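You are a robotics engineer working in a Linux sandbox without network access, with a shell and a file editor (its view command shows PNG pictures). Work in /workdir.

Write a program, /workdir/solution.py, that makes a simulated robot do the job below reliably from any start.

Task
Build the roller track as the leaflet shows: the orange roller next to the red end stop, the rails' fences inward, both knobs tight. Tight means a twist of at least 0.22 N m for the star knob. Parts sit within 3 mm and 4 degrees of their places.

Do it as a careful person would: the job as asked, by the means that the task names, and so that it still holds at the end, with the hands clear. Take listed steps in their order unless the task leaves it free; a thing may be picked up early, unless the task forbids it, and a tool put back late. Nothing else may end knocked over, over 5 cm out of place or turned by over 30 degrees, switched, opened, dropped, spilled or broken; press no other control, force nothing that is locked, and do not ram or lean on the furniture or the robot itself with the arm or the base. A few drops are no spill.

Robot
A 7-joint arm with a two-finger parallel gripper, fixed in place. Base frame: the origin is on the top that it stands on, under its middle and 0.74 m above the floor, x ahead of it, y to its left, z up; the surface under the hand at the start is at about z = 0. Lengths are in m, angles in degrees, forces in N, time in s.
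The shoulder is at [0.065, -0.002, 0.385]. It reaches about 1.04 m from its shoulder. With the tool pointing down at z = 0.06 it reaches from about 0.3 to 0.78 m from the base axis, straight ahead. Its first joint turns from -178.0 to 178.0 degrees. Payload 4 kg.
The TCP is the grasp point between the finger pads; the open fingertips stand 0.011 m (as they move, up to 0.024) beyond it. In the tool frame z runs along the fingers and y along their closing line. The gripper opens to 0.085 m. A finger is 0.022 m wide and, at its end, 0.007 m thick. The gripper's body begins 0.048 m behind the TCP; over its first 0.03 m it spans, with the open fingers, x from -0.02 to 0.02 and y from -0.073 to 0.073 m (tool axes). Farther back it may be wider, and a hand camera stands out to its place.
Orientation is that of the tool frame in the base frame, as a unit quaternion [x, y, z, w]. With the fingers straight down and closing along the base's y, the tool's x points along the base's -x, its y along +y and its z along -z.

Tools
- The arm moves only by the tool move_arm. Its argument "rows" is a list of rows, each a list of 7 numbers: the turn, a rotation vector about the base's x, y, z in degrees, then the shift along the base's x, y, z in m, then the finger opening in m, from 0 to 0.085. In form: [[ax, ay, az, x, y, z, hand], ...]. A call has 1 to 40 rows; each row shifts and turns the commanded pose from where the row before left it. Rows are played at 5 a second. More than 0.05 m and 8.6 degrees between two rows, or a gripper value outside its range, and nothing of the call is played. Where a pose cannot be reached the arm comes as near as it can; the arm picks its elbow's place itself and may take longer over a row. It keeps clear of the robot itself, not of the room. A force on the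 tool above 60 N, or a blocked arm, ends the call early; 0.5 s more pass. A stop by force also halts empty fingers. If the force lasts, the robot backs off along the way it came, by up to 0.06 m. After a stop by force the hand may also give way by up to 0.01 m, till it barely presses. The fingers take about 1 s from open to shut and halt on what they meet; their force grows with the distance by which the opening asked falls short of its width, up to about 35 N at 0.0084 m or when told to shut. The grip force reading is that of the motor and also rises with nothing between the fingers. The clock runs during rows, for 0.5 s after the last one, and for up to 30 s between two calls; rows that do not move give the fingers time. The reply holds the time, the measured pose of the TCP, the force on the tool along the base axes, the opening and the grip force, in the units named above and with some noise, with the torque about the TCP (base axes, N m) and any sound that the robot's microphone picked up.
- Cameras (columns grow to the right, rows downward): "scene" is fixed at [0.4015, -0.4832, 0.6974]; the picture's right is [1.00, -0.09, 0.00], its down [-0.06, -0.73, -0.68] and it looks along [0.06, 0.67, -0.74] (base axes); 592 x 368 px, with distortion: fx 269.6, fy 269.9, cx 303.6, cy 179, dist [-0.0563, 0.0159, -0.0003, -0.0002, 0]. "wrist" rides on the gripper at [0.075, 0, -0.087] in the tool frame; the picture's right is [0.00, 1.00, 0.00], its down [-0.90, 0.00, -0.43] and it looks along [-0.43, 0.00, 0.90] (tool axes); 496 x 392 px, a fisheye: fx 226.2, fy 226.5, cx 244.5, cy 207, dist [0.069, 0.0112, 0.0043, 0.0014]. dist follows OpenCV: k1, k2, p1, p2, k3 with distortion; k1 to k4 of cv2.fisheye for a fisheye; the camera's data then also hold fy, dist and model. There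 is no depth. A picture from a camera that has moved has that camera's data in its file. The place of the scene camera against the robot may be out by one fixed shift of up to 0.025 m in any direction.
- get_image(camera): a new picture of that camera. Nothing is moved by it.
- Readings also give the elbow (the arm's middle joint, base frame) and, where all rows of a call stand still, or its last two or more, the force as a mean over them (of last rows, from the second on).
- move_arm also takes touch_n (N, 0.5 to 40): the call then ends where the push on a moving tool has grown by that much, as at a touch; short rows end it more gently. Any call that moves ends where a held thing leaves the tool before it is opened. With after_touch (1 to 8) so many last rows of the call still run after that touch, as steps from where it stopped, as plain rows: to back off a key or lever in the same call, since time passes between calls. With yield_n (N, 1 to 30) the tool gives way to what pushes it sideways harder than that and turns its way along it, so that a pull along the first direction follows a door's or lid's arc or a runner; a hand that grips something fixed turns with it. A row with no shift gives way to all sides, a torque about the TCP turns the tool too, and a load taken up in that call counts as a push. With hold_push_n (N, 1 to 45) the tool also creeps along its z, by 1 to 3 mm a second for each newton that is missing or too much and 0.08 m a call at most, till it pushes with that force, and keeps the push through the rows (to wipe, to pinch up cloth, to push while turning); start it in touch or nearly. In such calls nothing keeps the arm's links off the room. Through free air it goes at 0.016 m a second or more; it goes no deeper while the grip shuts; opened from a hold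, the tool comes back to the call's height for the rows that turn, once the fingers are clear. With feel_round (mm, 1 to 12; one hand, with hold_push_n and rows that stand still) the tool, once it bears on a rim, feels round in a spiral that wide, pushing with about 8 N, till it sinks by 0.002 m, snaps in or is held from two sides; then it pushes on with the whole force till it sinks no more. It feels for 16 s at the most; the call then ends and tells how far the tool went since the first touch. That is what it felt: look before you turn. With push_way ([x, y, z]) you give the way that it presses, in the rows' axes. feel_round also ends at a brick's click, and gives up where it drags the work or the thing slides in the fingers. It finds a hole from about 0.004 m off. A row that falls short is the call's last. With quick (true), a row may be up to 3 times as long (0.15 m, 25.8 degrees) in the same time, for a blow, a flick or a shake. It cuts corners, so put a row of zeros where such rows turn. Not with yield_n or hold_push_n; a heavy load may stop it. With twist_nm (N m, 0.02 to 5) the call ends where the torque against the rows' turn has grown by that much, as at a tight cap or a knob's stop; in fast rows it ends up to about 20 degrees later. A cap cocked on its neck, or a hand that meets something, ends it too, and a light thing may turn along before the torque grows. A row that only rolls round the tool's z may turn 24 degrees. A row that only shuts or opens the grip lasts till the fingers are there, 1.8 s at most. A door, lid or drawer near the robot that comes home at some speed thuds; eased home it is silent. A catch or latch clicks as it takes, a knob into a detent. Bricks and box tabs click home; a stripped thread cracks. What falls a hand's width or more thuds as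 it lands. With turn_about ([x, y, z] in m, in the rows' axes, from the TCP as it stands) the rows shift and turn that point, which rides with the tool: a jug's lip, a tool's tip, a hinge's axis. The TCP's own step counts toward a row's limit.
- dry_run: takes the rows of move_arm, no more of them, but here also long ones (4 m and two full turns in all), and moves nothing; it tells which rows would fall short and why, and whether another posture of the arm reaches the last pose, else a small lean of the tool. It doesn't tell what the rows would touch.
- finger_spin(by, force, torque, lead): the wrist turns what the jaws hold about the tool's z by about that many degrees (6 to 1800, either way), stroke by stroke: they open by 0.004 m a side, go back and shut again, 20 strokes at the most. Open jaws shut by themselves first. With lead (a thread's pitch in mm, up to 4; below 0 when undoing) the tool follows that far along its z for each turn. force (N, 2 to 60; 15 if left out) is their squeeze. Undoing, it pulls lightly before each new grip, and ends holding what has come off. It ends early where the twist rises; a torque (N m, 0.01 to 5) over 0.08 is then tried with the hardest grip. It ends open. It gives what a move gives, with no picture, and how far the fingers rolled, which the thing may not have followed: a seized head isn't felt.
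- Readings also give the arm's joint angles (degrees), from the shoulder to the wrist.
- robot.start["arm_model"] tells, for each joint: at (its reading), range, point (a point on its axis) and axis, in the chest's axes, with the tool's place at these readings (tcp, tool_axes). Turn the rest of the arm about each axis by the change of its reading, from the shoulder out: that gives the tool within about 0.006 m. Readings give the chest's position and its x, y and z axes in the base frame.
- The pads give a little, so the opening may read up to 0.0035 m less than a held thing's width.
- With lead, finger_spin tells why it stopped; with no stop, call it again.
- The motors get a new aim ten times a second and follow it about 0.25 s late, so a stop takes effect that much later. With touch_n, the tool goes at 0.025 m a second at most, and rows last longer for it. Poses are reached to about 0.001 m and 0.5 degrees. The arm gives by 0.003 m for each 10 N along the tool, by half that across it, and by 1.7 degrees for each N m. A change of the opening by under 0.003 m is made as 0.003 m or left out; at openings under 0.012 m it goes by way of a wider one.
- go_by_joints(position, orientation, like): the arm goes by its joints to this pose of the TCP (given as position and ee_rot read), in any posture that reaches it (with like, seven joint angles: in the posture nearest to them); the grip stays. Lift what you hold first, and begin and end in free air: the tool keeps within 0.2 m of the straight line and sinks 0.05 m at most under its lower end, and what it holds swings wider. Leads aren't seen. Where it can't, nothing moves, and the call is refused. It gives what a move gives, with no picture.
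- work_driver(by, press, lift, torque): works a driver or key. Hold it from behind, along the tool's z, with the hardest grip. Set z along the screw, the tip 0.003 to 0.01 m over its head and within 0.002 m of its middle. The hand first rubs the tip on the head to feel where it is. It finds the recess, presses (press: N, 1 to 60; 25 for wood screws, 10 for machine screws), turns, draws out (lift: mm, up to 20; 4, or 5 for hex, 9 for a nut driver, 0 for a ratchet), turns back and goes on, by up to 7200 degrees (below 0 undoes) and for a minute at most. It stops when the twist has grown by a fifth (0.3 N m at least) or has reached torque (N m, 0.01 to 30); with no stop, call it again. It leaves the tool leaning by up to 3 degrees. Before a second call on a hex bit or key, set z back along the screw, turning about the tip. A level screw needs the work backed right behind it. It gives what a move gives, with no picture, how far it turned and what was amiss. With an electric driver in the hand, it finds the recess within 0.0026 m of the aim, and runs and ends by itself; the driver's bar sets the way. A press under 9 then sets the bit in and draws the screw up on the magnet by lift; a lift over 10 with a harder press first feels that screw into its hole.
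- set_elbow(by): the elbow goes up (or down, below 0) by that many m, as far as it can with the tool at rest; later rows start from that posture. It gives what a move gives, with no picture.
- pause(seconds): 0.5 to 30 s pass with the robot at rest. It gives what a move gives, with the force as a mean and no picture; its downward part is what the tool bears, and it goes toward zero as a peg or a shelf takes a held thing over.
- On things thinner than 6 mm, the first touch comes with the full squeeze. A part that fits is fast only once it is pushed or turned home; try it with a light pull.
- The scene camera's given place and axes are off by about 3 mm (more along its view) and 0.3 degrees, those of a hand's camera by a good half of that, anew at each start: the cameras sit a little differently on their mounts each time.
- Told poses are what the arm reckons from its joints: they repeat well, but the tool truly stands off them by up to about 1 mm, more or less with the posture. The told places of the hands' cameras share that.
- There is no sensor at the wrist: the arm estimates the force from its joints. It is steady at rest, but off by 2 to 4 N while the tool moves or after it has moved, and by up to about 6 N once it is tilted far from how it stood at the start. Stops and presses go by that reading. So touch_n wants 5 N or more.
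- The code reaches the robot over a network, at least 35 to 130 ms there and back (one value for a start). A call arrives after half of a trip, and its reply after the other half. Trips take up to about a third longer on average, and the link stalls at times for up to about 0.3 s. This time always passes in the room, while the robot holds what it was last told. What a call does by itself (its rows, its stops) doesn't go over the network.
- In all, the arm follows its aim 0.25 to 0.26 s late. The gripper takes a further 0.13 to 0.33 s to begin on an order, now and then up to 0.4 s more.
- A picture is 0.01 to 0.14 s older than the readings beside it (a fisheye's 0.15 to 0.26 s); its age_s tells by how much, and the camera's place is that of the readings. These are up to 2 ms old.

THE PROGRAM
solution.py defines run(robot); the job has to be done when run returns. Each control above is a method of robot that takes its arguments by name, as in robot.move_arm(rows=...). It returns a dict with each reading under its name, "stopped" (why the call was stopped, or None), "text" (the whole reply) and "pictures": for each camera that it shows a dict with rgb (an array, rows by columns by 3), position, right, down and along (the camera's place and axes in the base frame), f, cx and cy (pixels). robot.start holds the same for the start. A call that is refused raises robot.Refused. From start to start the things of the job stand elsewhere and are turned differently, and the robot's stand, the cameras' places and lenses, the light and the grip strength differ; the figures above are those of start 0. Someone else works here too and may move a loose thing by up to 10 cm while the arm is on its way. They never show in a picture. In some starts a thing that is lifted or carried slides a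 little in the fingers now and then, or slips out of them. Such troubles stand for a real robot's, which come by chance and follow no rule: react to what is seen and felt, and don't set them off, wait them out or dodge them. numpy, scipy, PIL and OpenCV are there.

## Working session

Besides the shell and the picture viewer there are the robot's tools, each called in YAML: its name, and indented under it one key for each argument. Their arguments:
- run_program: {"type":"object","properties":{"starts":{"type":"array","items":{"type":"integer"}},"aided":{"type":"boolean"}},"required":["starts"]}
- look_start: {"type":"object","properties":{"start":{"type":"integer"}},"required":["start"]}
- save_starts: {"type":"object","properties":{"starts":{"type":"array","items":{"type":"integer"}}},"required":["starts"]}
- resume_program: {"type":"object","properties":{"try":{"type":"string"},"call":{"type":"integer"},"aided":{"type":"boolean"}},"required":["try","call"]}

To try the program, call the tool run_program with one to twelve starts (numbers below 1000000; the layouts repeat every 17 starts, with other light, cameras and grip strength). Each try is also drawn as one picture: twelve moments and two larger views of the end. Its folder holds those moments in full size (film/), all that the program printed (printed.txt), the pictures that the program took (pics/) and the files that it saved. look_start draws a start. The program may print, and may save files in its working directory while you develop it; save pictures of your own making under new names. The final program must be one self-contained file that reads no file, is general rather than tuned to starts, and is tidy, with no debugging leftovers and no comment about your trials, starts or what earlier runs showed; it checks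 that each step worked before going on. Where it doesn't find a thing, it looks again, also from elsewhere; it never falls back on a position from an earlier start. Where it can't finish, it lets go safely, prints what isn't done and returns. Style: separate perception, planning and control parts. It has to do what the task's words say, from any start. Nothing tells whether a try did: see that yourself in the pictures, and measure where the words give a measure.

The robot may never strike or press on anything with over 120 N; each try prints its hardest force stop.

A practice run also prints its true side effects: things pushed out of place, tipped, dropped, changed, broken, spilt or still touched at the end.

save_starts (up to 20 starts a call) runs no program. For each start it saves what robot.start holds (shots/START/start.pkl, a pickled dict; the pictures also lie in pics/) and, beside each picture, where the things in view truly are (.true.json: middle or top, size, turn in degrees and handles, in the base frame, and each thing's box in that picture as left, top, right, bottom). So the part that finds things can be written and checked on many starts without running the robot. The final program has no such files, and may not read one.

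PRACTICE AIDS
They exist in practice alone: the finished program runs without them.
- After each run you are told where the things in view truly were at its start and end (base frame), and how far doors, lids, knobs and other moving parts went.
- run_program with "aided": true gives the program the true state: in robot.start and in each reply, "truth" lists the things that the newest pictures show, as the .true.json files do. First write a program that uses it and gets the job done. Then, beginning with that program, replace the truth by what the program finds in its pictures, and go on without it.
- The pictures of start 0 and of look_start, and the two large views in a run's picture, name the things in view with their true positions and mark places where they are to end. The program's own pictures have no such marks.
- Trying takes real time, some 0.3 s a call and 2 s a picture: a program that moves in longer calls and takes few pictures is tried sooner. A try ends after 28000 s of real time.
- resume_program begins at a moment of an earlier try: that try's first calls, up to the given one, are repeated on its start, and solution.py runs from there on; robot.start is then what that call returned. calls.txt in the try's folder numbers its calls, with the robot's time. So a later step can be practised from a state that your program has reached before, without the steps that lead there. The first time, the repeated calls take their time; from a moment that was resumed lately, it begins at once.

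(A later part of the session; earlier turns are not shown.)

```bash
cd /workdir && ls && ls runs | tail -30 && wc -l src/*.py && cat dev/build.sh
```

```text
__pycache__
dev
m1.png
m2.png
m3.png
m4.png
old
pics
runs
shots
solution.py
src
start0
019_start226
019_start227
019_start229
019_start242
020_start0
020_start1
020_start2
020_start3
020_start6
020_start9
021_start0
021_start1
021_start10
021_start15
021_start3
021_start4
021_start5
021_start8
022_start0
022_start1
022_start11
022_start12
022_start13
022_start15
022_start16
022_start2
022_start4
022_start5
022_start6
022_start7
  435 src/1_models.py
  529 src/2_perception.py
  295 src/3_planning.py
  238 src/4_control.py
  360 src/5_job.py
 1857 total
cd /workdir; if [ "$1" = final ]; then cat src/[1-5]*.py > solution.py; elif [ "$1" = drop ]; then cat src/[1-5]*.py dev/trace.py dev/drop.py > solution.py; echo "$2" >> solution.py; else cat src/[1-5]*.py dev/trace.py > solution.py; fi; python3 -m py_compile solution.py && wc -l solution.py
```

```bash
cd /workdir && cat src/5_job.py
```

```text
# ======================================================================================
# The job: what stands where, and the leaflet's steps
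# ======================================================================================

Seat = namedtuple("Seat", "kind name x y z yaw")
SIDES = ((-1, "right"), (1, "left"))
SEATS = ([Seat("steel roller", f"steel roller {number + 1}", x, 0, AXLE_HEIGHT, 90) for number, x in enumerate(SLOTS[:-1])]
         + [Seat("orange roller", "orange roller", SLOTS[-1], 0, AXLE_HEIGHT, 90)]
         + [Seat("rail", side + " rail", 0, sign * STUD_LINE, BEAM_TOP, 90 - 90 * sign) for sign, side in SIDES]
         + [Seat("knob", side + " knob", 0, sign * STUD_LINE, BEAM_TOP + RAIL_PLATE, 0) for sign, side in SIDES])

# The wrist's azimuths and radius for each round of looking over the bench; a later round is for what is still missing.
SURVEYS = (((75, 35, -5, -45, -85), 0.30), ((-65, -25, 15, 55, 95), 0.42), ((100, 50, 0, -50, -100), 0.34))
SURVEY_HEIGHT, SURVEY_PITCH = 0.32, -15


class Bench:
    """What is known to stand where."""

    def __init__(self):
        self.frame, self.leaflet = None, None
        self.loose = []
        self.fitted = {}  # for each filled seat, its part's pose in the frame's axes
        self.tight = set()
        self.vacated = []  # the sites on the bench from which rails and knobs were taken
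        self.racks = []  # the pieces of the rack from which rollers were taken
        self.doubted = []  # the points at which a close look did not bear out a part
        self.stale = True  # whether things may have moved since the bench was last looked over

    def seated(self, seat):
        return MODELS[seat.kind].at(self.frame.pose @ self.fitted[seat])

    def record(self, seat, place):
        self.fitted[seat] = inverse(self.frame.pose) @ place

    def track(self):
        return make_track([MODELS[seat.kind].at(place) for seat, place in self.fitted.items()])

    def surroundings(self):
        return [STAND] + ([self.leaflet] if self.leaflet else []) + self.racks + self.loose

    def bodies(self, but=None):
        track = [self.frame] + [self.seated(seat) for seat in self.fitted if seat != but] if self.frame else []
        return [body for body in self.surroundings() + track if body is not but]

    def free_seats(self, kind):
        return [seat for seat in SEATS if seat.kind == kind and seat not in self.fitted]

    def parts(self, kind):
        return [part for part in self.loose if part.kind == kind]

    def lacks(self, kind):
        return len(self.free_seats(kind)) - len(self.parts(kind))

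    def target(self, seat):
        """Where the seat's part is to be. A knob is set on so that its first turn passes the arm's outward direction."""
        place = self.frame.pose @ pose(seat.x, seat.y, seat.z, seat.yaw)
        return pose(*place[:3, 3], outward(place[:3, 3]) + FIRST_TURN / 2) if seat.kind == "knob" else place

    def take_stock(self, views):
        """Finds the frame, the leaflet and the loose parts anew."""
        mosaic, self.loose = Mosaic(views), []
        self.fitted = {seat: place for seat, place in self.fitted.items() if seat.kind != "knob" or seat in self.tight}
        found = search(mosaic, self.track(), 1, [STAND])
        if found:
            self.frame = FRAME.at(levelled(found[0].pose))
        elif self.frame and not self.locate_frame(clearest(views, self.frame, [])[0]):
            self.frame = None
        self.leaflet = next(iter(search(mosaic, LEAFLET, 1, self.bodies(but=self.leaflet))), self.leaflet)
        for kind in ("orange roller", "rail", "knob", "steel roller"):
            if self.lacks(kind):
                self.loose += search(mosaic, MODELS[kind], self.lacks(kind), self.bodies())

    def admit(self, part):
        """Takes note of a part that was found lying anyhow; a knob may turn out to stand on its stud."""
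        studs = self.free_seats("knob") if part.kind == "knob" and tilt(part.pose) < 6 else []
        under = [seat for seat in studs if (np.abs(part.position - self.target(seat)[:3, 3]) < [0.003, 0.003, 0.0095]).all()]
        if under:
            self.record(under[0], levelled(part.pose))
        else:
            self.loose.append(part)

    def withdraw(self, part):
        """Takes note that a loose part is gone from its place."""
        if part.kind in RIGHTING and part not in self.fallen(part.kind):
            self.vacated.append(part.position[:2])
        elif "roller" in part.kind and abs(part.position[2] - ROLLER_RADIUS - RACK_TOP) < 0.002:
            self.racks.append(RACK.at(part.pose))
        self.loose.remove(part)

    def fallen(self, kind):
        """The parts of that kind that do not stand or lie flat on the bench, the uppermost first."""
        parts = [part for part in self.parts(kind) if tilt(part.pose) > 3 or part.middle[2] - part.bounds.half[2] > 0.004]
        return sorted(parts, key=lambda part: -part.middle[2])

    def doubtful(self, kind):
        return [part for part in self.parts(kind) if any(np.linalg.norm(part.middle - point) < 0.02 for point in self.doubted)]

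    def locate_frame(self, view, others=()):
        """Fits the frame, with what is on it, to the view, and tells whether it was seen."""
        guess = self.track().at(raised(self.frame.pose, -self.frame.position[2]))
        found = fit(guess, [view], self.surroundings() + list(others), LOOKS["frame"].settled)
        seen = found.support > LOOKS["frame"].least_known
        if seen:
            self.frame = FRAME.at(levelled(found.body.pose))
        return seen

    def confirm(self, part, view):
        """The loose part as the view shows it."""
        least = LOOKS[part.kind].least_known * (0.8 if part in self.fallen(part.kind) else 1)
        self.loose.remove(part)
        found = refit([part], [view], self.bodies(), reach=14)
        if found.support < least:
            self.doubted.append(part.middle)
            raise Setback(f"the {part.kind} is not where it was seen")
        self.loose.append(found.body)
        return found.body

    def inspect(self, seat, place, view):
        """Whether the view shows a part at about that place, sitting in the seat."""
        part = MODELS[seat.kind].at(place)
        self.locate_frame(view, [part])
        found = fit(part, [view], self.bodies(), LOOKS[seat.kind].settled)
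        ends = np.outer([-0.8, 0.8], [part.bounds.half[0], 0, 0])
        miss = transform(found.body.pose, ends) - transform(self.target(seat), ends)
        return found.support > 0.4 and np.abs(miss[:, :2]).max() < 0.004 and miss[:, 2].max() < 0.005


class Job:
    """Carries out the leaflet's steps, and checks each before going on."""

    TRIES = 9

    def __init__(self, robot):
        self.arm, self.bench = Arm(robot), Bench()
        self.origin = None  # the tool pose from which the held part was lifted
        self.surveys = 0

    def survey(self, kind):
        """Looks over the bench, from ever more places, till the frame, the leaflet and all of that kind are found."""
        arm, bench, shots, cleared = self.arm, self.bench, [], []
        arm.asked, aside = WIDE_OPEN, wrap(15 * self.surveys, 40)
        self.surveys += 1
        for azimuths, radius in SURVEYS:
            here = posture_of(arm.tool)[0]
            for azimuth in azimuths[::1 if abs(azimuths[0] - here) < abs(azimuths[-1] - here) else -1]:
                arm.travel(tool_in([azimuth + aside, radius, SURVEY_HEIGHT, 0, SURVEY_PITCH, 0]), bench.bodies())
                shots.append(arm.shoot())
            arm.mount = arm.mount or calibrate(shots)
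            views = [View(picture, WIDE_OPEN, arm.mount) for picture, _ in shots]
            bench.take_stock(views)
            if bench.frame:
                cleared += self.hunt(kind, views, cleared)
            if bench.frame and bench.leaflet and not bench.lacks(kind):
                break
        if not bench.frame:
            raise Setback("the frame was not found")
        bench.stale = False

    def examine(self, kind, point):
        """Looks from all round at what lies about the point, and tells whether it is a part of that kind."""
        arm, bench, views = self.arm, self.bench, []
        for tool in vantages(point, bench.bodies()):
            with suppress(Setback):
                arm.travel(tool, bench.bodies())
                views.append(arm.look())
        part = identify(MODELS[kind], point, views, bench.bodies()) if len(views) > 1 else None
        if part:
            bench.admit(part)
        return part is not None

    def hunt(self, kind, views, cleared):
        """Examines what may be a fallen part of that kind till none is missing, and returns the points that held none."""
        bench, empty = self.bench, []
        for part in bench.doubtful(kind):
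            bench.loose.remove(part)
            self.examine(kind, part.middle)
        bench.doubted = []
        suspects = Evidence(views, kind, bench.bodies()).suspects(4, bench.frame.position, cleared) if bench.lacks(kind) else ()
        for point in suspects:
            if not self.examine(kind, point):
                empty.append(point)
            elif not bench.lacks(kind):
                break
        return empty

    def plan(self, kind):
        """The transfer to make next. A fallen part comes first, since it may lie in the way of the others."""
        bench = self.bench
        targets = {seat: bench.target(seat) for seat in bench.free_seats(kind)}
        for part in bench.fallen(kind):
            transfer = plan_next([part], targets, bench.bodies()) if tilt(part.pose) < 30 else None
            if transfer is None and kind in RIGHTING:
                transfer = plan_righting(part, bench.vacated, bench.bodies(but=part))
            if transfer:
                return transfer
        return plan_next([part for part in bench.parts(kind) if part not in bench.fallen(kind)], targets, bench.bodies())

    def approach(self, kind):
        """Goes over the part that is to be moved next, and returns a transfer that suits it as it is seen from there."""
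        arm, bench = self.arm, self.bench
        if not bench.parts(kind):
            raise Setback(f"no {kind} was found")
        for _ in range(3):
            transfer = self.plan(kind)
            if transfer is None:
                break
            arm.asked = HANDLING[kind].ready
            arm.travel(backed(transfer.part.pose @ transfer.grasp, APPROACH), bench.bodies())
            part = bench.confirm(transfer.part, arm.look())
            if accessible(part.pose @ transfer.grasp, (transfer.hold.width, arm.asked), bench.bodies(but=part), gap=0):
                return transfer._replace(part=part)
        raise Setback(f"the hand can't get at the {kind}")

    def take(self, transfer):
        arm, bench, part = self.arm, self.bench, transfer.part
        width, held = transfer.hold.width, inverse(transfer.hold.tools[0])
        arm.follow([backed(part.pose @ transfer.grasp, 0.035)])
        part = bench.confirm(part, arm.look())
        if arm.feel_to(part.pose @ transfer.grasp) > 0.003:
            raise Setback(f"the fingers met something on their way to the {part.kind}")
        arm.set_opening(0.0)
        if abs(arm.opening - width) > min(0.003, width / 2):
            raise Setback(f"the fingers did not shut on the {part.kind}")
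        bench.withdraw(part)
        # The pads centre and square the part; the rest of the tool's miss stays in the grip.
        miss = offset(arm.tool, part.pose @ transfer.grasp) * [1, 0, 1, 0, 1, 0]
        arm.load, arm.gripped = part.at(nudged(np.eye(4), miss) @ held), width
        lift = way_out(arm.tool, arm.opening, arm.load, bench.bodies())
        self.origin = raised(lift[-1], -LIFT)
        arm.follow(lift)

    def aim(self, transfer):
        """Sees how the part sits in the fingers and where its seat is, and returns the tool pose that joins them."""
        arm, bench, seat = self.arm, self.bench, transfer.seat

        def tool_for(place):
            return place @ transfer.put @ inverse(arm.load.pose @ transfer.hold.tools[0])

        lookout = tool_for(bench.target(seat) @ pose(*HANDLING[seat.kind].lookout))
        arm.travel(with_room(lookout, arm.opening, arm.load, bench.bodies()), bench.bodies())
        view = arm.look()
        found = fit_held(arm.carried, view, bench.bodies())
        if found.support < HELD_SUPPORT:
            raise Setback(f"the {seat.kind} does not sit in the fingers as it should")
        arm.load = arm.load.at(inverse(view.tool) @ found.body.pose)
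        if not bench.locate_frame(view, [arm.carried]):
            raise Setback("the frame is not where it was seen")
        return tool_for(bench.target(seat))

    def put(self, transfer):
        """Lowers the held part into its seat, and returns where it then is."""
        arm, seat = self.arm, transfer.seat
        for doubt in (3, 5, 7):
            goal = self.aim(transfer)
            if {"rail": lay_rail, "knob": start_knob}.get(seat.kind, lay_roller)(arm, goal, doubt):
                return arm.carried.pose @ transfer.hold.tools[0] @ inverse(transfer.put)
            arm.follow([raised(goal, 0.03)])
        raise Setback(f"the {seat.name} does not go into its seat")

    def set_down(self, transfer):
        """Lays a fallen part on the bench, to be found anew as it settles."""
        arm, bench = self.arm, self.bench
        arm.travel(raised(transfer.put, 0.03), bench.bodies())
        arm.feel_to(raised(transfer.put, -0.001))
        bench.loose.append(arm.carried)
        bench.stale = True
        self.release(transfer.part.kind)

    def release(self, kind):
        self.arm.set_opening(HANDLING[kind].release)
        self.arm.follow([backed(self.arm.tool, 0.04)])

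    def check_seated(self, seat, place):
        self.arm.asked = WIDE_OPEN
        for distance in (0.015, 0.025, 0.02):
            self.arm.follow([backed(self.arm.tool, distance)])
            if self.bench.inspect(seat, place, self.arm.look()):
                return
        raise Setback(f"the {seat.name} is not to be seen in its seat")

    def fit_next(self, transfer):
        place, seat, kind = self.put(transfer), transfer.seat, transfer.part.kind
        self.release(kind)
        if kind == "knob":
            height = self.bench.target(seat)[2, 3] + THREAD_LENGTH - THREAD_PITCH * FIRST_TURN / 360
            self.bench.record(seat, pose(*place[:2, 3], height, heading(place)))
        else:
            self.check_seated(seat, place)
            self.bench.record(seat, self.bench.target(seat))

    def tighten(self, seat):
        arm, bench = self.arm, self.bench
        home = bench.target(seat)[:3, 3]
        strokes = plan_strokes(home, bench.bodies(but=seat))
        if strokes is None:
            raise Setback(f"the hand can't turn the {seat.name}")
        screwer = Screwer(arm, strokes, bench.seated(seat), home[2])
        arm.asked = HANDLING["knob"].release
        arm.travel(backed(screwer.tool_at(screwer.yaw), 0.04), bench.bodies())
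        try:
            screwer.tighten()
        finally:
            bench.record(seat, pose(*screwer.centre, screwer.yaw))
        bench.tight.add(seat)
        self.release("knob")

    def let_go(self):
        """Puts a held part down where it was lifted, and draws the open hand away."""
        arm = self.arm
        with suppress(Setback):
            if arm.load:
                arm.travel(raised(self.origin, LIFT), self.bench.bodies())
        with suppress(Setback):
            if arm.load:
                arm.feel_to(raised(arm.tool, -above(arm, self.origin) - 0.002))
        with suppress(Setback):
            if arm.asked == 0:
                arm.set_opening(min(WIDE_OPEN, arm.opening + 0.014))
            arm.play([raised(arm.tool, np.clip(0.2 - arm.tool[2, 3], 0, 0.07))])

    def undone(self):
        """The seats that still need work, in the leaflet's order."""
        return [seat for seat in SEATS if seat not in self.bench.fitted or seat.kind == "knob" and seat not in self.bench.tight]

    def advance(self):
        """Does the next step, or looks over the bench where that has to come first."""
        bench, kind = self.bench, self.undone()[0].kind
        if bench.stale or bench.lacks(kind):
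            self.survey(kind)
        started = [seat for seat in self.undone() if seat in bench.fitted]
        if started:
            self.tighten(started[0])
        elif self.undone()[0].kind == kind:
            transfer = self.approach(kind)
            self.take(transfer)
            (self.fit_next if transfer.seat else self.set_down)(transfer)

    def build(self):
        tries = Counter()
        while self.undone() and tries[len(self.undone())] < self.TRIES:
            tries[len(self.undone())] += 1
            try:
                self.advance()
            except Setback as setback:
                print("Setback:", setback)
                self.bench.stale = True
                self.let_go()


def run(robot):
    job = Job(robot)
    try:
        job.build()
    finally:
        job.let_go()
        left = [seat.name + (" not tight" if seat in job.bench.fitted else " not fitted") for seat in job.undone()]
        print("Not done: " + ", ".join(left) if left else "The roller track is built.")
```

```bash
cd /workdir && cat src/3_planning.py
```

```text
# ======================================================================================
# Planning: reach, clearance, grips and routes
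# ======================================================================================

SHOULDER = np.array([0.06, 0.0, 0.385])
WRIST_LENGTH = 0.3095
NEAREST, FARTHEST = 0.25, 0.712  # of the wrist from the shoulder
MODEST = 0.6  # the wrist's radius in poses that are free to choose; the room's walls may lie beyond it
REARMOST = np.cos(np.radians(125))  # of the wrist's azimuth
MOST_SWIVEL = 150
DOWN = pose(roll=180)

FLOOR = 0.004  # the hand keeps this far above the bench, so that it misses the rack too
BERTH = {"leaflet": 0.012, "stand": 0.006}
GRIP_GAP, ROUTE_GAP = 0.002, 0.02
APPROACH, LIFT = 0.10, 0.045


def upright(x=0.0, y=0.0, z=0.0, yaw=0.0, pitch=0.0, roll=0.0):
    """A tool pose with the fingers down and the camera toward yaw; pitch leans the wrist that way too."""
    return pose(x, y, z, yaw, pitch, roll) @ DOWN


def backed(tool, distance):
    return tool @ pose(z=-distance)


def raised(tool, height):
    return shifted(tool, height * UP)


def posture_of(tool):
    """The wrist's azimuth and radius about the shoulder, the TCP's height, and the hand's swivel, pitch and roll."""
    yaw, roll, pitch = Rotation.from_matrix((tool @ DOWN)[:3, :3]).as_euler("ZXY", degrees=True)
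    x, y, _ = tool[:3, 3] - WRIST_LENGTH * tool[:3, 2] - SHOULDER
    azimuth = np.degrees(np.arctan2(y, x))
    return np.array([azimuth, np.hypot(x, y), tool[2, 3], wrap(yaw - azimuth), pitch, roll])


def tool_in(posture):
    azimuth, radius, height, swivel, pitch, roll = posture
    tool = upright(yaw=azimuth + swivel, pitch=pitch, roll=roll)
    tool[:3, 3] = SHOULDER + transform(pose(yaw=azimuth), [radius, 0, 0]) + WRIST_LENGTH * tool[:3, 2]
    tool[2, 3] = height
    return tool


def in_reach(tool, give=0.0):
    wrist = tool[:3, 3] - WRIST_LENGTH * tool[:3, 2] - SHOULDER
    radius = np.hypot(*wrist[:2])
    return radius > NEAREST - give and np.linalg.norm(wrist) < FARTHEST + give and wrist[0] > REARMOST * radius - give


def modest(tool):
    return in_reach(tool) and posture_of(tool)[1] < MODEST


def strain(tool):
    """How awkward a pose is for the arm, in degrees of lean; inf where it is out of reach."""
    swivel = abs(posture_of(tool)[3])
    if not in_reach(tool) or swivel > MOST_SWIVEL:
        return np.inf
    return np.degrees(np.arccos(np.clip(-tool[2, 2], -1, 1))) + swivel / 30 + max(0, swivel - 110) / 3


@lru_cache(maxsize=64)
def hand_points(opening, spacing):
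    return make_hand(opening).shell(spacing)


def clearance(tools, points, obstacles):
    """The least room that points of the tool frame have at any of the tool poses."""
    swept = np.vstack([transform(tool, points) for tool in tools])
    return min([swept[:, 2].min() - FLOOR] + [body.distance(swept).min() - BERTH.get(body.kind, 0) for body in obstacles])


def load_points(load):
    """Points all over a held part, which is posed in the tool frame."""
    return transform(load.pose, load.shell(0.01))


def moving_points(opening, load):
    return np.vstack([hand_points(round(opening, 3), 0.015)] + ([load_points(load)] if load else []))


def way_out(tool, opening, load, obstacles):
    """Tool poses that lift a part just taken. Where something overhangs it, it is first drawn from under that."""
    low, points, options = raised(tool, 0.008), moving_points(opening, load), []
    for slide in [np.zeros(2)] + [slide for distance in np.arange(0.015, 0.13, 0.015) for slide in ring(distance, 12)]:
        drawn = [shifted(low, np.r_[share * slide, 0]) for share in np.linspace(0, 1, 6)]
        room = clearance([raised(drawn[-1], height) for height in np.arange(0.02, 0.14, 0.015)], load_points(load), obstacles)
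        if not slide.any() or in_reach(drawn[-1]) and clearance(drawn, points, obstacles) > -0.002:
            options.append((room, [low, drawn[-1], raised(drawn[-1], LIFT - 0.008)]))
            if room > 0.012:
                break
    return max(options, key=lambda option: option[0])[1]


def with_room(tool, opening, load, obstacles):
    """The tool pose, raised as far as it takes for the hand and its load to be well clear."""
    points = moving_points(opening, load)
    return next((each for each in (raised(tool, height) for height in np.arange(0, 0.08, 0.01))
                 if clearance([each], points, obstacles) > 0.008), tool)


def plan_route(start, goal, winding, opening, load, obstacles):
    """Tool poses that rise, swing round the shoulder and sink to the goal, as low as is well clear; None if no way is free.

    winding is the last joint's angle.
    """
    first, last, points = posture_of(start), posture_of(goal), moving_points(opening, load)
    first[3] = winding + wrap(first[3] - winding)
    count = int(np.max(np.abs(last - first) / [4, 0.03, np.inf, 7, 5, 5])) + 2
    shares = np.linspace(0, 1, count)
    detours = itertools.product(np.arange(0, 0.28, 0.03), (0, 0.04, 0.08, 0.12, -0.04))
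    best, most_room = None, GRIP_GAP
    for rise, bulge in sorted(detours, key=lambda detour: detour[0] + 0.6 * abs(detour[1])):
        postures = first + np.outer(shares, last - first)
        postures[:, 1] += bulge * np.sin(np.pi * shares)
        postures[:, 2] = max(first[2], last[2]) + rise
        swing = [tool_in(posture) for posture in postures]
        if all(in_reach(tool, 0.012) for tool in swing[1:]):
            room = clearance(swing, points, obstacles)
            if room > ROUTE_GAP:
                return swing + [goal]
            if room > most_room + 0.002:
                best, most_room = swing + [goal], room
    return best


def pinch(point, width, depth, yaw=0.0, pitch=0.0, roll=0.0):
    """The tool pose at which the fingertips, shut on that width, stand depth beyond the point."""
    return upright(*point, yaw, pitch, roll) @ pose(z=depth - fingertip(width))


def depth_for(drop, pitch):
    """The depth at which the lowest corner of a pitched fingertip is drop below the point."""
    return (drop - 0.011 * abs(np.sin(np.radians(pitch)))) / np.cos(np.radians(pitch))


def knob_pinch(yaw, pitch):
    return pinch([0, 0, KNOB_TOP - 0.002], KNOB_WIDTH, depth_for(0.0105, pitch), yaw, pitch)


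# A hold lists the tool poses, in a part's frame, that give one and the same grip on it, the width that is gripped, and
# what that grip costs.
Hold = namedtuple("Hold", "tools width cost")
ROLLER_HOLDS = [Hold([pinch([x * way, 0, 0], 2 * ROLLER_RADIUS, depth, 90 - 90 * way, pitch, roll)
                      for way in (1, -1) for roll in sorted(range(-27, 28, 3), key=abs)], 2 * ROLLER_RADIUS, cost + 2000 * abs(x))
                for x in (0, -0.035, 0.035) for depth, cost in ((0.010, 0), (0.006, 6), (0.003, 20)) for pitch in range(-25, 26, 5)]
RAIL_HOLDS = [Hold([pinch([x, FENCE_LINE, FENCE_TOP - 0.005], RAIL_PLATE, depth_for(0.0095, pitch), yaw, pitch)], RAIL_PLATE, 600 * abs(x))
              for x in (0, -0.02, 0.02) for yaw in (0, 180) for pitch in range(-24, 25, 3)]
KNOB_HOLDS = [Hold([knob_pinch(yaw, pitch) for yaw in range(0, 360, 60)], KNOB_WIDTH, 0) for pitch in range(-12, 31, 3)]

# A fallen rail may also be held by its plate, and a fallen knob by its head from any side.
RAIL_RESCUES = [Hold([pose(x, y, z, roll=roll) @ pinch([0, 0, 0], RAIL_PLATE, depth_for(0.0095, pitch), yaw, pitch)], RAIL_PLATE, 600 * abs(x))
                for y, z, roll in ((FENCE_LINE, FENCE_TOP - 0.005, 0), (0.01, RAIL_PLATE / 2, -90))
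                for x in (0, -0.025, 0.025, -0.05, 0.05) for yaw in (0, 180) for pitch in range(-24, 25, 12)]
KNOB_RESCUES = [Hold([pinch([0, 0, KNOB_TOP - 0.006], width, depth, first + yaw, pitch) for yaw in range(0, 360, 60)], width, cost)
                for first, width in ((0, KNOB_WIDTH), (30, KNOB_SPAN)) for pitch in range(-180, 180, 5)
                for depth, cost in ((0.008, 0), (0.003, 15), (-0.001, 30))]

# For each kind: its holds, the openings for taking and for letting go, and from where, in its seat's axes, the camera
# shows both the held part and the seat.
Handling = namedtuple("Handling", "holds ready release lookout")
ROLLER_HANDLING = Handling(ROLLER_HOLDS, 0.044, 0.040, [0, 0, 0.04])
HANDLING = {
    "steel roller": ROLLER_HANDLING,
    "orange roller": ROLLER_HANDLING,
    "rail": Handling(RAIL_HOLDS, 0.022, 0.014, [0, -0.045, 0.05]),
    "knob": Handling(KNOB_HOLDS, 0.05, 0.049, [0, 0, 0.028]),
}

# For a kind that has an upper side: the holds for a fallen part, the hand's pitches and rolls for setting it down, and
# the tilt from which it still settles upright.
Righting = namedtuple("Righting", "holds leans steady")
RIGHTING = {
    "rail": Righting(RAIL_RESCUES, spots(range(-24, 25, 12), (-42, 0, 42)), 55),
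    "knob": Righting(KNOB_RESCUES, spots(range(-70, 46, 5), [0]), 12),
}
FIRST_TURN = 60

# grasp is the tool's pose in the part's frame as it takes the part, and put its pose in the seat's frame as it lets go;
# a transfer with no seat ends on the bench, and its put is in the base frame.
Transfer = namedtuple("Transfer", "cost part seat hold grasp put")


def accessible(tool, widths, obstacles, gap=GRIP_GAP):
    """Whether the hand, at each of those openings, has room there, on the way in, and for lifting."""
    tools = [tool, backed(tool, 0.02), backed(tool, 0.05), backed(tool, APPROACH), raised(tool, LIFT)]
    points = np.vstack([hand_points(width, 0.006) for width in widths])
    return all(in_reach(each, 0.01 - gap) for each in tools) and all(clearance([each], points, obstacles) > gap for each in tools)


def easiest(tools, place, twists, widths, obstacles, limit):
    """The least strain below limit, with its tool pose, at which the hand gets at a place and can twist it."""
    options = [(max(strain(place @ pose(yaw=twist) @ tool) for twist in twists), index) for index, tool in enumerate(tools)]
    for cost, index in sorted(options):
        if cost < limit and all(accessible(place @ pose(yaw=twist) @ tools[index], widths, obstacles) for twist in twists):
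            return cost, tools[index]
    return np.inf, None


def plan_transfer(part, seat, target, obstacles):
    """The easiest way to take the part and to put it at target, the pose of its seat; None if there is none."""
    handling, best, limit = HANDLING[part.kind], None, np.inf
    twists = (0, -FIRST_TURN) if part.kind == "knob" else (0,)
    for hold in sorted(handling.holds, key=lambda hold: hold.cost + 100 * hold.tools[0][2, 2]):
        taking, grasp = easiest(hold.tools, part.pose, (0,), (hold.width, handling.ready), obstacles, limit - hold.cost)
        if grasp is not None:
            putting, put = easiest(hold.tools, target, twists, (hold.width, handling.release), obstacles, limit - hold.cost - taking)
            if put is not None:
                limit = hold.cost + taking + putting
                best = Transfer(limit, part, seat, hold, grasp, put)
    return best


def plan_next(parts, targets, obstacles):
    """The transfer to make first; targets gives the poses of the free seats that parts of one kind are to fill."""
    def plan(part, seat):
        return plan_transfer(part, seat, targets[seat], [body for body in obstacles if body is not part])

    seats = list(targets)
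    if len(seats) == len(parts) == 2:
        pairings = [[plan(part, seat) for part, seat in zip(order, seats)] for order in (parts, parts[::-1])]
        plans = min(pairings, key=lambda plans: sum(each.cost if each else 1e3 for each in plans))
    else:
        nearest_first = sorted(parts, key=lambda part: np.linalg.norm(part.position - targets[seats[0]][:3, 3]))
        plans = (plan(part, seat) for seat in seats for part in nearest_first)
    return next(filter(None, plans), None)


def outward(point):
    return np.degrees(np.arctan2(point[1] - SHOULDER[1], point[0] - SHOULDER[0]))


def unrest(part):
    """What it costs to let go of a part that is posed so on the bench: it should settle upright, or else on its side."""
    angle, lengthwise = tilt(part.pose), abs(part.pose[2, 0]) * part.bounds.half[0]
    if angle < RIGHTING[part.kind].steady:
        return 3 * angle + 3000 * lengthwise
    return 400 + abs(angle - 85) if 72 < angle < 112 else np.inf


def plan_righting(part, sites, obstacles):
    """The transfer to one of those sites on the bench that leaves a fallen part most nearly upright; None if there is none."""
    handling, options = HANDLING[part.kind], []
    for hold in RIGHTING[part.kind].holds:
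        tools = [tool for tool in hold.tools if modest(part.pose @ tool)]
        taking, grasp = easiest(tools, part.pose, (0,), (hold.width, handling.ready), obstacles, 60)
        for pitch, roll in RIGHTING[part.kind].leans if grasp is not None else ():
            tool = upright(pitch=pitch, roll=roll) @ pose(*-inverse(grasp)[:3, 3])
            cost = hold.cost + taking + 0.8 * np.hypot(pitch, roll) + unrest(part.at(tool @ inverse(grasp)))
            if cost < np.inf:
                options.append((cost, hold, grasp, tool))
    for cost, hold, grasp, tool in sorted(options, key=lambda option: option[0]):
        load, widths = load_points(part.at(inverse(grasp))), (hold.width, handling.release)
        tool = raised(tool, -transform(tool, load)[:, 2].min())
        if clearance([tool], hand_points(handling.release, 0.006), []) > GRIP_GAP:
            # A part that is left on its side is easiest to take again with its top pointing away from the robot.
            puts = [pose(*site, 0, outward(site) + yaw) @ tool for site in sites for yaw in range(-150, 151, 30)]
            for put in sorted(filter(modest, puts), key=lambda put: strain(put) - 30 * (put @ inverse(grasp))[:2, 2] @ unit(put[:2, 3])):
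                if strain(put) < np.inf and clearance([raised(put, 0.03)], load, obstacles) > 0.025 and accessible(put, widths, obstacles):
                    return Transfer(cost, part, None, hold, grasp, put)
    return None


def vantages(point, obstacles):
    """Tool poses from which the camera looks at the point from four sides, as far as the arm can get there."""
    for pitch, roll in ((-25, 0), (0, 25), (25, 0), (0, -25)):
        tools = (pose(*point, outward(point), pitch + more, roll) @ upright(yaw=swivel) @ pose(-0.03, 0, -0.16)
                 for more in (0, 12, -12, 24, -24) for swivel in (0, 90, -90))
        free = (tool for tool in tools if modest(tool) and clearance([tool], moving_points(WIDE_OPEN, None), obstacles) > ROUTE_GAP)
        yield from itertools.islice(free, 1)


Strokes = namedtuple("Strokes", "pitch start end")


def plan_strokes(centre, obstacles):
    """The hand's pitch, and the yaws between which it turns a knob that is to end at centre; None if it can't."""
    points = np.vstack([hand_points(width, 0.006) for width in (KNOB_WIDTH, HANDLING["knob"].release)])
    yaws, options = outward(centre) + np.arange(120, -121, -10), []
    for pitch in (0, 8, 14, 18, 21, 25, 29):
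        tools = [pose(*centre) @ knob_pinch(yaw, pitch) for yaw in yaws]
        runs, count = ndimage.label([in_reach(tool, 0.003) and clearance([tool], points, obstacles) > GRIP_GAP for tool in tools])
        for run in (yaws[runs == label] for label in range(1, count + 1)):
            span = (run[0] - run[-1]) // 60 * 60
            if span:
                options.append((span - 8 * pitch, Strokes(pitch, run.mean() + span / 2, run.mean() - span / 2)))
        if options and options[-1][1].start - options[-1][1].end > 200:
            break
    return max(options)[1] if options else None
```

```bash
cd /workdir && cat src/4_control.py; cat dev/trace.py dev/drop.py; cat dev/tt.sh dev/tq.sh
```

```text
# ======================================================================================
# Control: the arm with its fingers and its camera, and the moves that seat the parts
# ======================================================================================

class Setback(Exception):
    """Something did not go as planned; the step may be tried again."""


def told_pose(state):
    result = pose(*state["position"])
    result[:3, :3] = Rotation.from_quat(state["ee_rot"]).as_matrix()
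    return result


def leg(start, end):
    """The turn (a rotation vector) and the shift from one pose to another, in the base's axes."""
    return np.r_[Rotation.from_matrix(end[:3, :3] @ start[:3, :3].T).as_rotvec(degrees=True), end[:3, 3] - start[:3, 3]]


class Arm:
    """Moves the tool through poses and keeps track of what it holds."""

    ROW_SHIFT, ROW_TURN, QUICK_TURN, CALL_ROWS = 0.045, 8.4, 16.5, 40
    UNWINDING_HEIGHT = 0.38
    TOUCH = {"touch_n": 7.0}
    PRESS = {"hold_push_n": 7.0, "push_way": [0.0, 0.0, -1.0]}

    def __init__(self, robot):
        self.robot, self.state = robot, robot.start
        self.mount, self.bias = None, np.eye(4)
        self.aim, self.asked = self.tool, WIDE_OPEN  # the pose and the opening that the arm was last told
        self.load, self.gripped = None, 0.0  # the held part, posed in the tool frame, and the width that is gripped

    @property
    def tool(self):
        return told_pose(self.state) @ self.bias

    @property
    def opening(self):
        return self.state["grip_width"]

    @property
    def carried(self):
        return self.load.at(self.tool @ self.load.pose)

    def call(self, name, **arguments):
        try:
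            return getattr(self.robot, name)(**arguments)
        except self.robot.Refused as refusal:
            raise Setback(f"{name} was refused: {refusal}") from refusal

    def play(self, path, **guards):
        """Goes through the tool poses, and tells whether it was stopped early."""
        rows, longest_turn = [], self.QUICK_TURN if guards.get("quick") else self.ROW_TURN
        for step in map(leg, [self.aim] + path[:-1], path):
            count = int(max(np.linalg.norm(step[:3]) / longest_turn, np.linalg.norm(step[3:]) / self.ROW_SHIFT)) + 1
            rows += [(step / count).tolist() + [self.asked]] * count
        for first in range(0, len(rows), self.CALL_ROWS):
            self.state = self.call("move_arm", rows=rows[first:first + self.CALL_ROWS], **guards)
            if self.state["stopped"]:
                break
        stopped = bool(self.state["stopped"])
        self.aim = self.tool if stopped or "hold_push_n" in guards else path[-1]
        self.check_load()
        return stopped

    def check_load(self):
        if self.load and self.opening < 0.6 * self.gripped:
            kind, self.load = self.load.kind, None
            raise Setback(f"the {kind} slipped out of the fingers")

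    def rest(self, seconds=0.5):
        self.state = self.call("pause", seconds=seconds)
        self.check_load()

    def follow(self, path, **guards):
        """Goes through tool poses that lie in free air."""
        stopped, self.aim = self.play(path, **guards), self.tool
        if stopped:
            self.rest(1.0)
        if stopped or np.linalg.norm(self.tool[:3, 3] - path[-1][:3, 3]) > 0.012:
            raise Setback("the arm was held up on its way")

    def unwind(self):
        """High above the bench, brings the arm back to its plain posture: the elbow up and the forearm unturned."""
        self.play([raised(self.tool, max(0, self.UNWINDING_HEIGHT - self.tool[2, 3]))])
        azimuth = np.clip(posture_of(self.tool)[0], -70, 70)
        plain = tool_in([azimuth, 0.36, self.UNWINDING_HEIGHT, 0, 0, 0])
        self.state = self.call("go_by_joints", position=plain[:3, 3].tolist(), like=[float(azimuth), 15, 0, 100, 0, 65, 0],
                               orientation=Rotation.from_matrix(plain[:3, :3]).as_quat().tolist())
        self.aim = self.tool

    def travel(self, goal, obstacles):
        if not self.load and max(abs(self.state["joint angles"][joint]) for joint in (2, 4)) > 95:
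            self.unwind()
        route = plan_route(self.tool, goal, self.state["joint angles"][6], max(self.opening, self.asked), self.load, obstacles)
        if route is None:
            raise Setback("no clear way was found")
        self.follow(route)

    def feel_to(self, goal):
        """Goes slowly toward the goal till it touches something, and tells how far short of it the tool is."""
        self.play([goal], **self.TOUCH)
        return np.linalg.norm(self.tool[:3, 3] - goal[:3, 3])

    def set_opening(self, opening):
        self.load, self.asked = None, opening
        self.play([self.aim])

    def shoot(self):
        """A picture of the hand's camera, taken at rest, and the tool's pose as told beside it."""
        self.rest()
        return self.call("get_image", camera="wrist")["pictures"]["wrist"], told_pose(self.state)

    def look(self):
        picture, told = self.shoot()
        view = View(picture, self.opening, self.mount)
        self.bias, self.aim = inverse(told) @ view.tool, view.tool
        return view


def above(arm, goal):
    return arm.tool[2, 3] - goal[2, 3]


def lay_roller(arm, goal, _):
    """Lowers the axles into their slots, and tells whether they got there."""
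    arm.follow([raised(goal, 0.018)])
    arm.feel_to(raised(goal, -0.001))
    return above(arm, goal) < 0.0045


def lay_rail(arm, goal, doubt):
    """Lowers the rail over its stud, felt for within doubt mm, and onto its pins, and tells whether it lies on the beam."""
    arm.follow([raised(goal, 0.042), raised(goal, 0.032)])
    arm.follow([raised(goal, 0.021)])
    arm.feel_to(raised(goal, -0.001))
    if above(arm, goal) > 0.010:
        arm.play([arm.aim] * 3, feel_round=doubt, **arm.PRESS)
    if 0.002 < above(arm, goal) < 0.010:
        stud = arm.carried.position
        arm.play([turned(arm.aim, stud, angle) for angle in (0, 0.8, 1.6, 0.8, 0, -0.8, -1.6, -0.8, 0)], **arm.PRESS)
    return above(arm, goal) < 0.0038


def start_knob(arm, goal, doubt):
    """Lowers the knob over its stud, felt for within doubt mm, and starts the thread, and tells whether it went on."""
    arm.follow([raised(goal, 0.019)])
    arm.feel_to(raised(goal, THREAD_LENGTH - 0.001))
    if above(arm, goal) > THREAD_LENGTH + 0.002:
        arm.play([arm.aim] * 3, feel_round=doubt, **arm.PRESS)
    if above(arm, goal) > THREAD_LENGTH + 0.002:
        return False
    arm.play([turned(arm.aim, arm.carried.position, angle) for angle in np.linspace(0, -FIRST_TURN, 9)], **arm.PRESS)
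    return above(arm, goal) > 0.002


class Screwer:
    """Turns a knob down its stud stroke by stroke, and keeps track of the knob's axis, height and turn."""

    # Readings of the twist hold up to 0.3 N m of the wrist's own friction.
    ALERT_TWIST, PRISING_TWIST, TIGHT_TWIST = 0.6, 0.4, 0.85
    NUDGE, LAST_STRETCH = 5.0, 90.0

    def __init__(self, arm, strokes, knob, bottom):
        self.arm, self.strokes, self.bottom = arm, strokes, bottom
        self.centre, self.yaw = knob.position.copy(), heading(knob.pose)
        self.yaw += self.way_back()
        self.to_go = (self.centre[2] - bottom) / THREAD_PITCH * 360
        self.twists = []

    def way_back(self):
        """The widest turn back after which the fingers meet the knob's flats again."""
        return (self.strokes.start + 8 - self.yaw) // 60 * 60

    def tool_at(self, yaw):
        return pose(*self.centre) @ knob_pinch(yaw, self.strokes.pitch)

    def arc(self, end):
        return [self.tool_at(yaw) for yaw in np.linspace(self.yaw, end, int(abs(end - self.yaw) / 16) + 2)[1:]]

    def recentre(self):
        """The shut fingers draw the hand onto the knob's axis along their closing line."""
        closing = self.arm.tool[:2, 1]
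        self.centre[:2] += closing * (closing @ (self.arm.tool - self.tool_at(self.yaw))[:2, 3])

    def turn(self, end, **guards):
        """Turns the gripped knob to that yaw, and tells whether it got there."""
        stopped = self.arm.play(self.arc(end), **guards)
        middle = (self.yaw + end) / 2
        reached = middle + wrap(heading(self.arm.tool @ DOWN) - middle) if stopped else end
        self.to_go -= self.yaw - reached
        self.centre[2], self.yaw = self.bottom + max(0, self.to_go) * THREAD_PITCH / 360, reached
        return not stopped

    def resists(self):
        """Turns on by a few small steps, and tells whether the knob resists as a tight one does.

        Its lobes prise the fingers apart only at about 0.4 N m; a strong grip gives way later still.
        """
        for _ in range(4):
            if self.yaw > self.strokes.end - self.NUDGE:
                self.turn(self.yaw - self.NUDGE)
                self.twists.append(self.arm.state["ft_torque"][2])
                prised = self.arm.opening > KNOB_WIDTH + 0.0009
                if prised and np.mean(self.twists[-2:]) > self.PRISING_TWIST or np.mean(self.twists[-3:]) > self.TIGHT_TWIST:
                    return True
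        return False

    def stroke(self):
        """Grips the knob and turns it as far as the arm can, and tells whether it got tight on the way."""
        self.arm.set_opening(0.0)
        if not KNOB_WIDTH - 0.003 < self.arm.opening < KNOB_WIDTH + 0.006:
            raise Setback("the fingers did not shut on the knob")
        self.recentre()
        self.twists = [0.0]
        while self.yaw > self.strokes.end + 1:
            free_to = max(self.strokes.end, self.yaw - self.to_go + self.LAST_STRETCH)
            ran_freely = free_to < self.yaw - 1 and self.turn(free_to, quick=True, twist_nm=self.ALERT_TWIST)
            if not ran_freely and self.resists():
                return True
        self.recentre()
        return False

    def tighten(self):
        if self.arm.feel_to(self.tool_at(self.yaw)) > 0.003:
            raise Setback("the fingers met something on their way to the knob")
        while not self.stroke():
            if self.to_go < -540:
                raise Setback("the knob does not get tight")
            self.arm.set_opening(HANDLING["knob"].release)
            start = self.yaw + self.way_back()
            self.arm.follow(self.arc(start), quick=True)
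            self.yaw = start
        if self.to_go > 540:
            raise Setback("the knob resists before it is down on its rail")


# ---- development trace (not part of the final file) ----
import pickle, sys, time, traceback
_T = {'lines': [], 'views': [], 'fits': [], 'truth': [], 'n': 0, 'state': None}
np.set_printoptions(precision=2, suppress=True, linewidth=220)
def _log(*a): _T['lines'].append(' '.join(str(x) for x in a))
def _mm(o): return np.r_[o[:3] * 1000, o[3:]]
class _Robot:
    def __init__(s, r): s.r = r; s.start = r.start; s.Refused = r.Refused
    def __getattr__(s, name):
        def call(**k):
            out = getattr(s.r, name)(**k); _T['n'] += 1
            if out.get('truth'): _T['truth'].append((_T['n'], out['truth']))
            if 'position' in out:
                _T['state'] = out; who = [f.name for f in traceback.extract_stack()[-7:-1] if f.name not in ('play', '_pl', 'call', 'advance', 'run', 'build', 'fit_next')]
                extra = [l for l in out['text'].split('\n') if l.split(':')[0] not in ('time', 'position', 'ee_rot', 'force', 'mean force', 'ft_torque', 'grip_width', 'grip_force', 'joint angles', 'elbow', 'chest position', 'chest axes', "joints allow a turn about the tool's z of")]
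                p = posture_of(told_pose(out))
                _log(f"#{_T['n']} {out['time']:.1f} {'.'.join(who)} {len(k.get('rows', []))}", [x for x in k if x not in ('rows', 'seconds', 'push_way') and k[x]] or '', out['position'], 'y%.1f p%.1f r%.1f' % (wrap(p[0] + p[3]), p[4], p[5]), 'F', out['force'], 'T', out['ft_torque'], 'g', out['grip_width'], out['grip_force'], 'J', [int(j) for j in out['joint angles']], *[e.replace('the force on the tool changed by as much as was asked', 'touch').split('; the commanded')[0] for e in extra])
            return out
        return call
_View_init = View.__init__
def _vi(self, picture, opening, mount):
    _View_init(self, picture, opening, mount); self.number = len(_T['views']); _T['views'].append((picture, opening, tuple(mount), _T['n']))
View.__init__ = _vi
_fit = fit
def fit(body, views, others, slack, reach=10):
    r = _fit(body, views, others, slack, reach); who = [f.name for f in traceback.extract_stack()[-6:-1]]
    if 'identify' in who: _T.setdefault('idf', []).append(r)
    elif body.kind != 'fingers':
        _T['fits'].append((views[0].number, body.kind, body.pose, r.body.pose, [(o.kind, o.pose) for o in others], list(slack), reach, r.support, who))
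        if 'search' not in who: _log(f"    fit{len(_T['fits']) - 1} v{views[0].number} {who[-2]}.{who[-1]} {body.kind} s{r.support:.2f} n{r.seen} moved", _mm(offset(body.pose, r.body.pose)), 'at', np.round(r.body.position * 1000, 1), round(heading(r.body.pose), 1))
    return r
_play = Arm.play
def _pl(self, path, **g):
    r = _play(self, path, **g)
    _T['lines'][-1] += ' miss ' + str(np.round(np.r_[leg(path[-1], self.tool)[3:] * 1000, leg(path[-1], self.tool)[:3]], 1)); return r
Arm.play = _pl
_stock = Bench.take_stock
def _ts(self, views):
    t = time.process_time(); _stock(self, views); _log('    stock %.1fs' % (time.process_time() - t), [(b.kind, *np.round(b.position, 3).tolist(), round(heading(b.pose))) for b in self.bodies()[1:]], 'lacks', {k: self.lacks(k) for k in HANDLING if self.lacks(k)})
Bench.take_stock = _ts
def _desc(b): return '%s tilt %.0f z %s x %s' % ((transform(b.pose, b.bounds.place[:3, 3]) * 1000).round(), tilt(b.pose), b.pose[:3, 2].round(2), b.pose[:3, 0].round(2))
_identify = identify
def identify(model, point, views, others):
    t = time.process_time(); _T['idf'] = []; r = _identify(model, point, views, others); f = best_of(_T['idf'][-4:])
    _T.setdefault('hunts', []).append((model.kind, point, [v.number for v in views], [(o.kind, o.pose) for o in others], f.body.pose, f.support))
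    _log('    HUNT%d' % (len(_T['hunts']) - 1), model.kind, (point * 1000).round(), len(views), 'views %.0fs s%.2f n%d' % (time.process_time() - t, f.support, f.seen), _desc(f.body), 'OK' if r else 'no'); return r
_hunt = Job.hunt
def _hu(self, kind, views, cleared):
    _T.setdefault('surveys', []).append((kind, [v.number for v in views], [(o.kind, o.pose) for o in self.bench.bodies()], _T['n'], len(_T.get('hunts', [])))); return _hunt(self, kind, views, cleared)
Job.hunt = _hu
_right = plan_righting
def plan_righting(part, sites, obstacles):
    t = time.process_time(); r = _right(part, sites, obstacles)
    _log('    RIGHT %.0fs' % (time.process_time() - t), _desc(part), *([] if r is None else ['take', posture_of(part.pose @ r.grasp), 'put', posture_of(r.put), 'w', r.hold.width, r.hold.cost, '->', _desc(part.at(r.put @ inverse(r.grasp)))])); return r
_unwind = Arm.unwind
def _uw(self): _log('    UNWIND'); _unwind(self)
Arm.unwind = _uw
_print = print
def print(*a): _log('PRINT', *a); _print(*a)
_run = run
def run(robot):
    t = time.time()
    try: _run(_Robot(robot))
    except Exception: _log(traceback.format_exc()); raise
    finally:
        _log('real time', time.time() - t, 'cpu', time.process_time())
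        open('trace.txt', 'w').write('\n'.join(_T['lines']) + '\n'); pickle.dump({k: _T.get(k, []) for k in ('views', 'fits', 'truth', 'hunts', 'surveys')}, open('trace.pkl', 'wb'))


# ---- development only: injected drops ----
_D = {'rng': None, 'drops': Counter(), 'last': False}
_DROP_MAX, _DROP_LATE, _TIGHTEN, _ROLLERS, _TIME = {'rail': 2, 'knob': 2}, 0.0, False, False, 1500
_DROP_P = {}
_travel = Arm.travel
def _tr(self, goal, obstacles):
    if _D['rng'] is None: _D['rng'] = np.random.default_rng(int(self.robot.start['pictures']['wrist']['rgb'].sum()))
    if not (self.load and _D['drops'][self.load.kind] < _DROP_MAX.get(self.load.kind, 0) and traceback.extract_stack()[-2].name == 'aim' and self.tool[2, 3] < 0.2
            and np.linalg.norm(self.tool[:2, 3] - goal[:2, 3]) > 0.08 and _D['rng'].random() < _DROP_P.get(self.load.kind, 1)):
        return _travel(self, goal, obstacles)
    path = plan_route(self.tool, goal, self.state["joint angles"][6], max(self.opening, self.asked), self.load, obstacles)
    if path is None: return _travel(self, goal, obstacles)
    rows = []
    for step in map(leg, [self.aim] + path[:-1], path):
        count = int(max(np.linalg.norm(step[:3]) / self.ROW_TURN, np.linalg.norm(step[3:]) / self.ROW_SHIFT)) + 1
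        rows += [(step / count).tolist() + [0.0] for _ in range(count)]
    k = int(_D['rng'].integers(int(_DROP_LATE * len(rows)), len(rows))); rows = rows[:k + 4]; w = self.gripped + 0.012
    for r in rows[k:]: r[6] = w
    rows += [[0.0] * 6 + [w]] * 3
    _D['drops'][self.load.kind] += 1; print('DROP', self.load.kind, k, 'of', len(path))
    for first in range(0, len(rows), 40): self.state = self.call('move_arm', rows=rows[first:first + 40])
    self.aim = self.tool; self.play([self.aim])
Arm.travel = _tr
_tighten = Job.tighten
def _tg(self, seat):
    if _TIGHTEN: _tighten(self, seat)
    else: self.bench.tight.add(seat)
Job.tighten = _tg
_advance = Job.advance
def _ad(self):
    if self.arm.state['time'] > _TIME or _D.get('misses', 0) >= 1: self.TRIES = 0; return
    try: _advance(self)
    except Setback as s:
        if 'was found' in str(s) or "get at" in str(s): _D['misses'] = _D.get('misses', 0) + 1
        raise
Job.advance = _ad
_build = Job.build
def _bu(self):
    if not _ROLLERS: del SEATS[:5]
    _build(self)
Job.build = _bu
_take_stock = Bench.take_stock
def _tk(self, views):
    _take_stock(self, views)
Bench.take_stock = _tk
# compact trace: tt.sh run from to
sed -n "$2,$3p" /workdir/runs/$1/trace.txt | sed 's/ J \[[^]]*\]//; s/stops so far: [0-9]*, the hardest at [0-9]* N//; s/stopped in row/stop/; s/the torque against the turn grew by as much as was asked/TW/' | grep -v "survey\|shoot.rest" | cut -c1-${4:-190}
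# tightening lines where the fingers are prised or near: tq.sh run
grep "stroke\.\(turn\|resists\)\|resists\.\|PRINT\|stroke.set_opening" /workdir/runs/$1/trace.txt | sed 's/ J \[[^]]*\]//; s/stops so far: [0-9]*, the hardest at [0-9]* N//; s/stopped in row/stop/; s/the torque grew by the amount asked/TW/; s/miss.*//; s/tighten\.//g; s/\[0\.[0-9]*, -\?0\.[0-9]*, /[/' 
```

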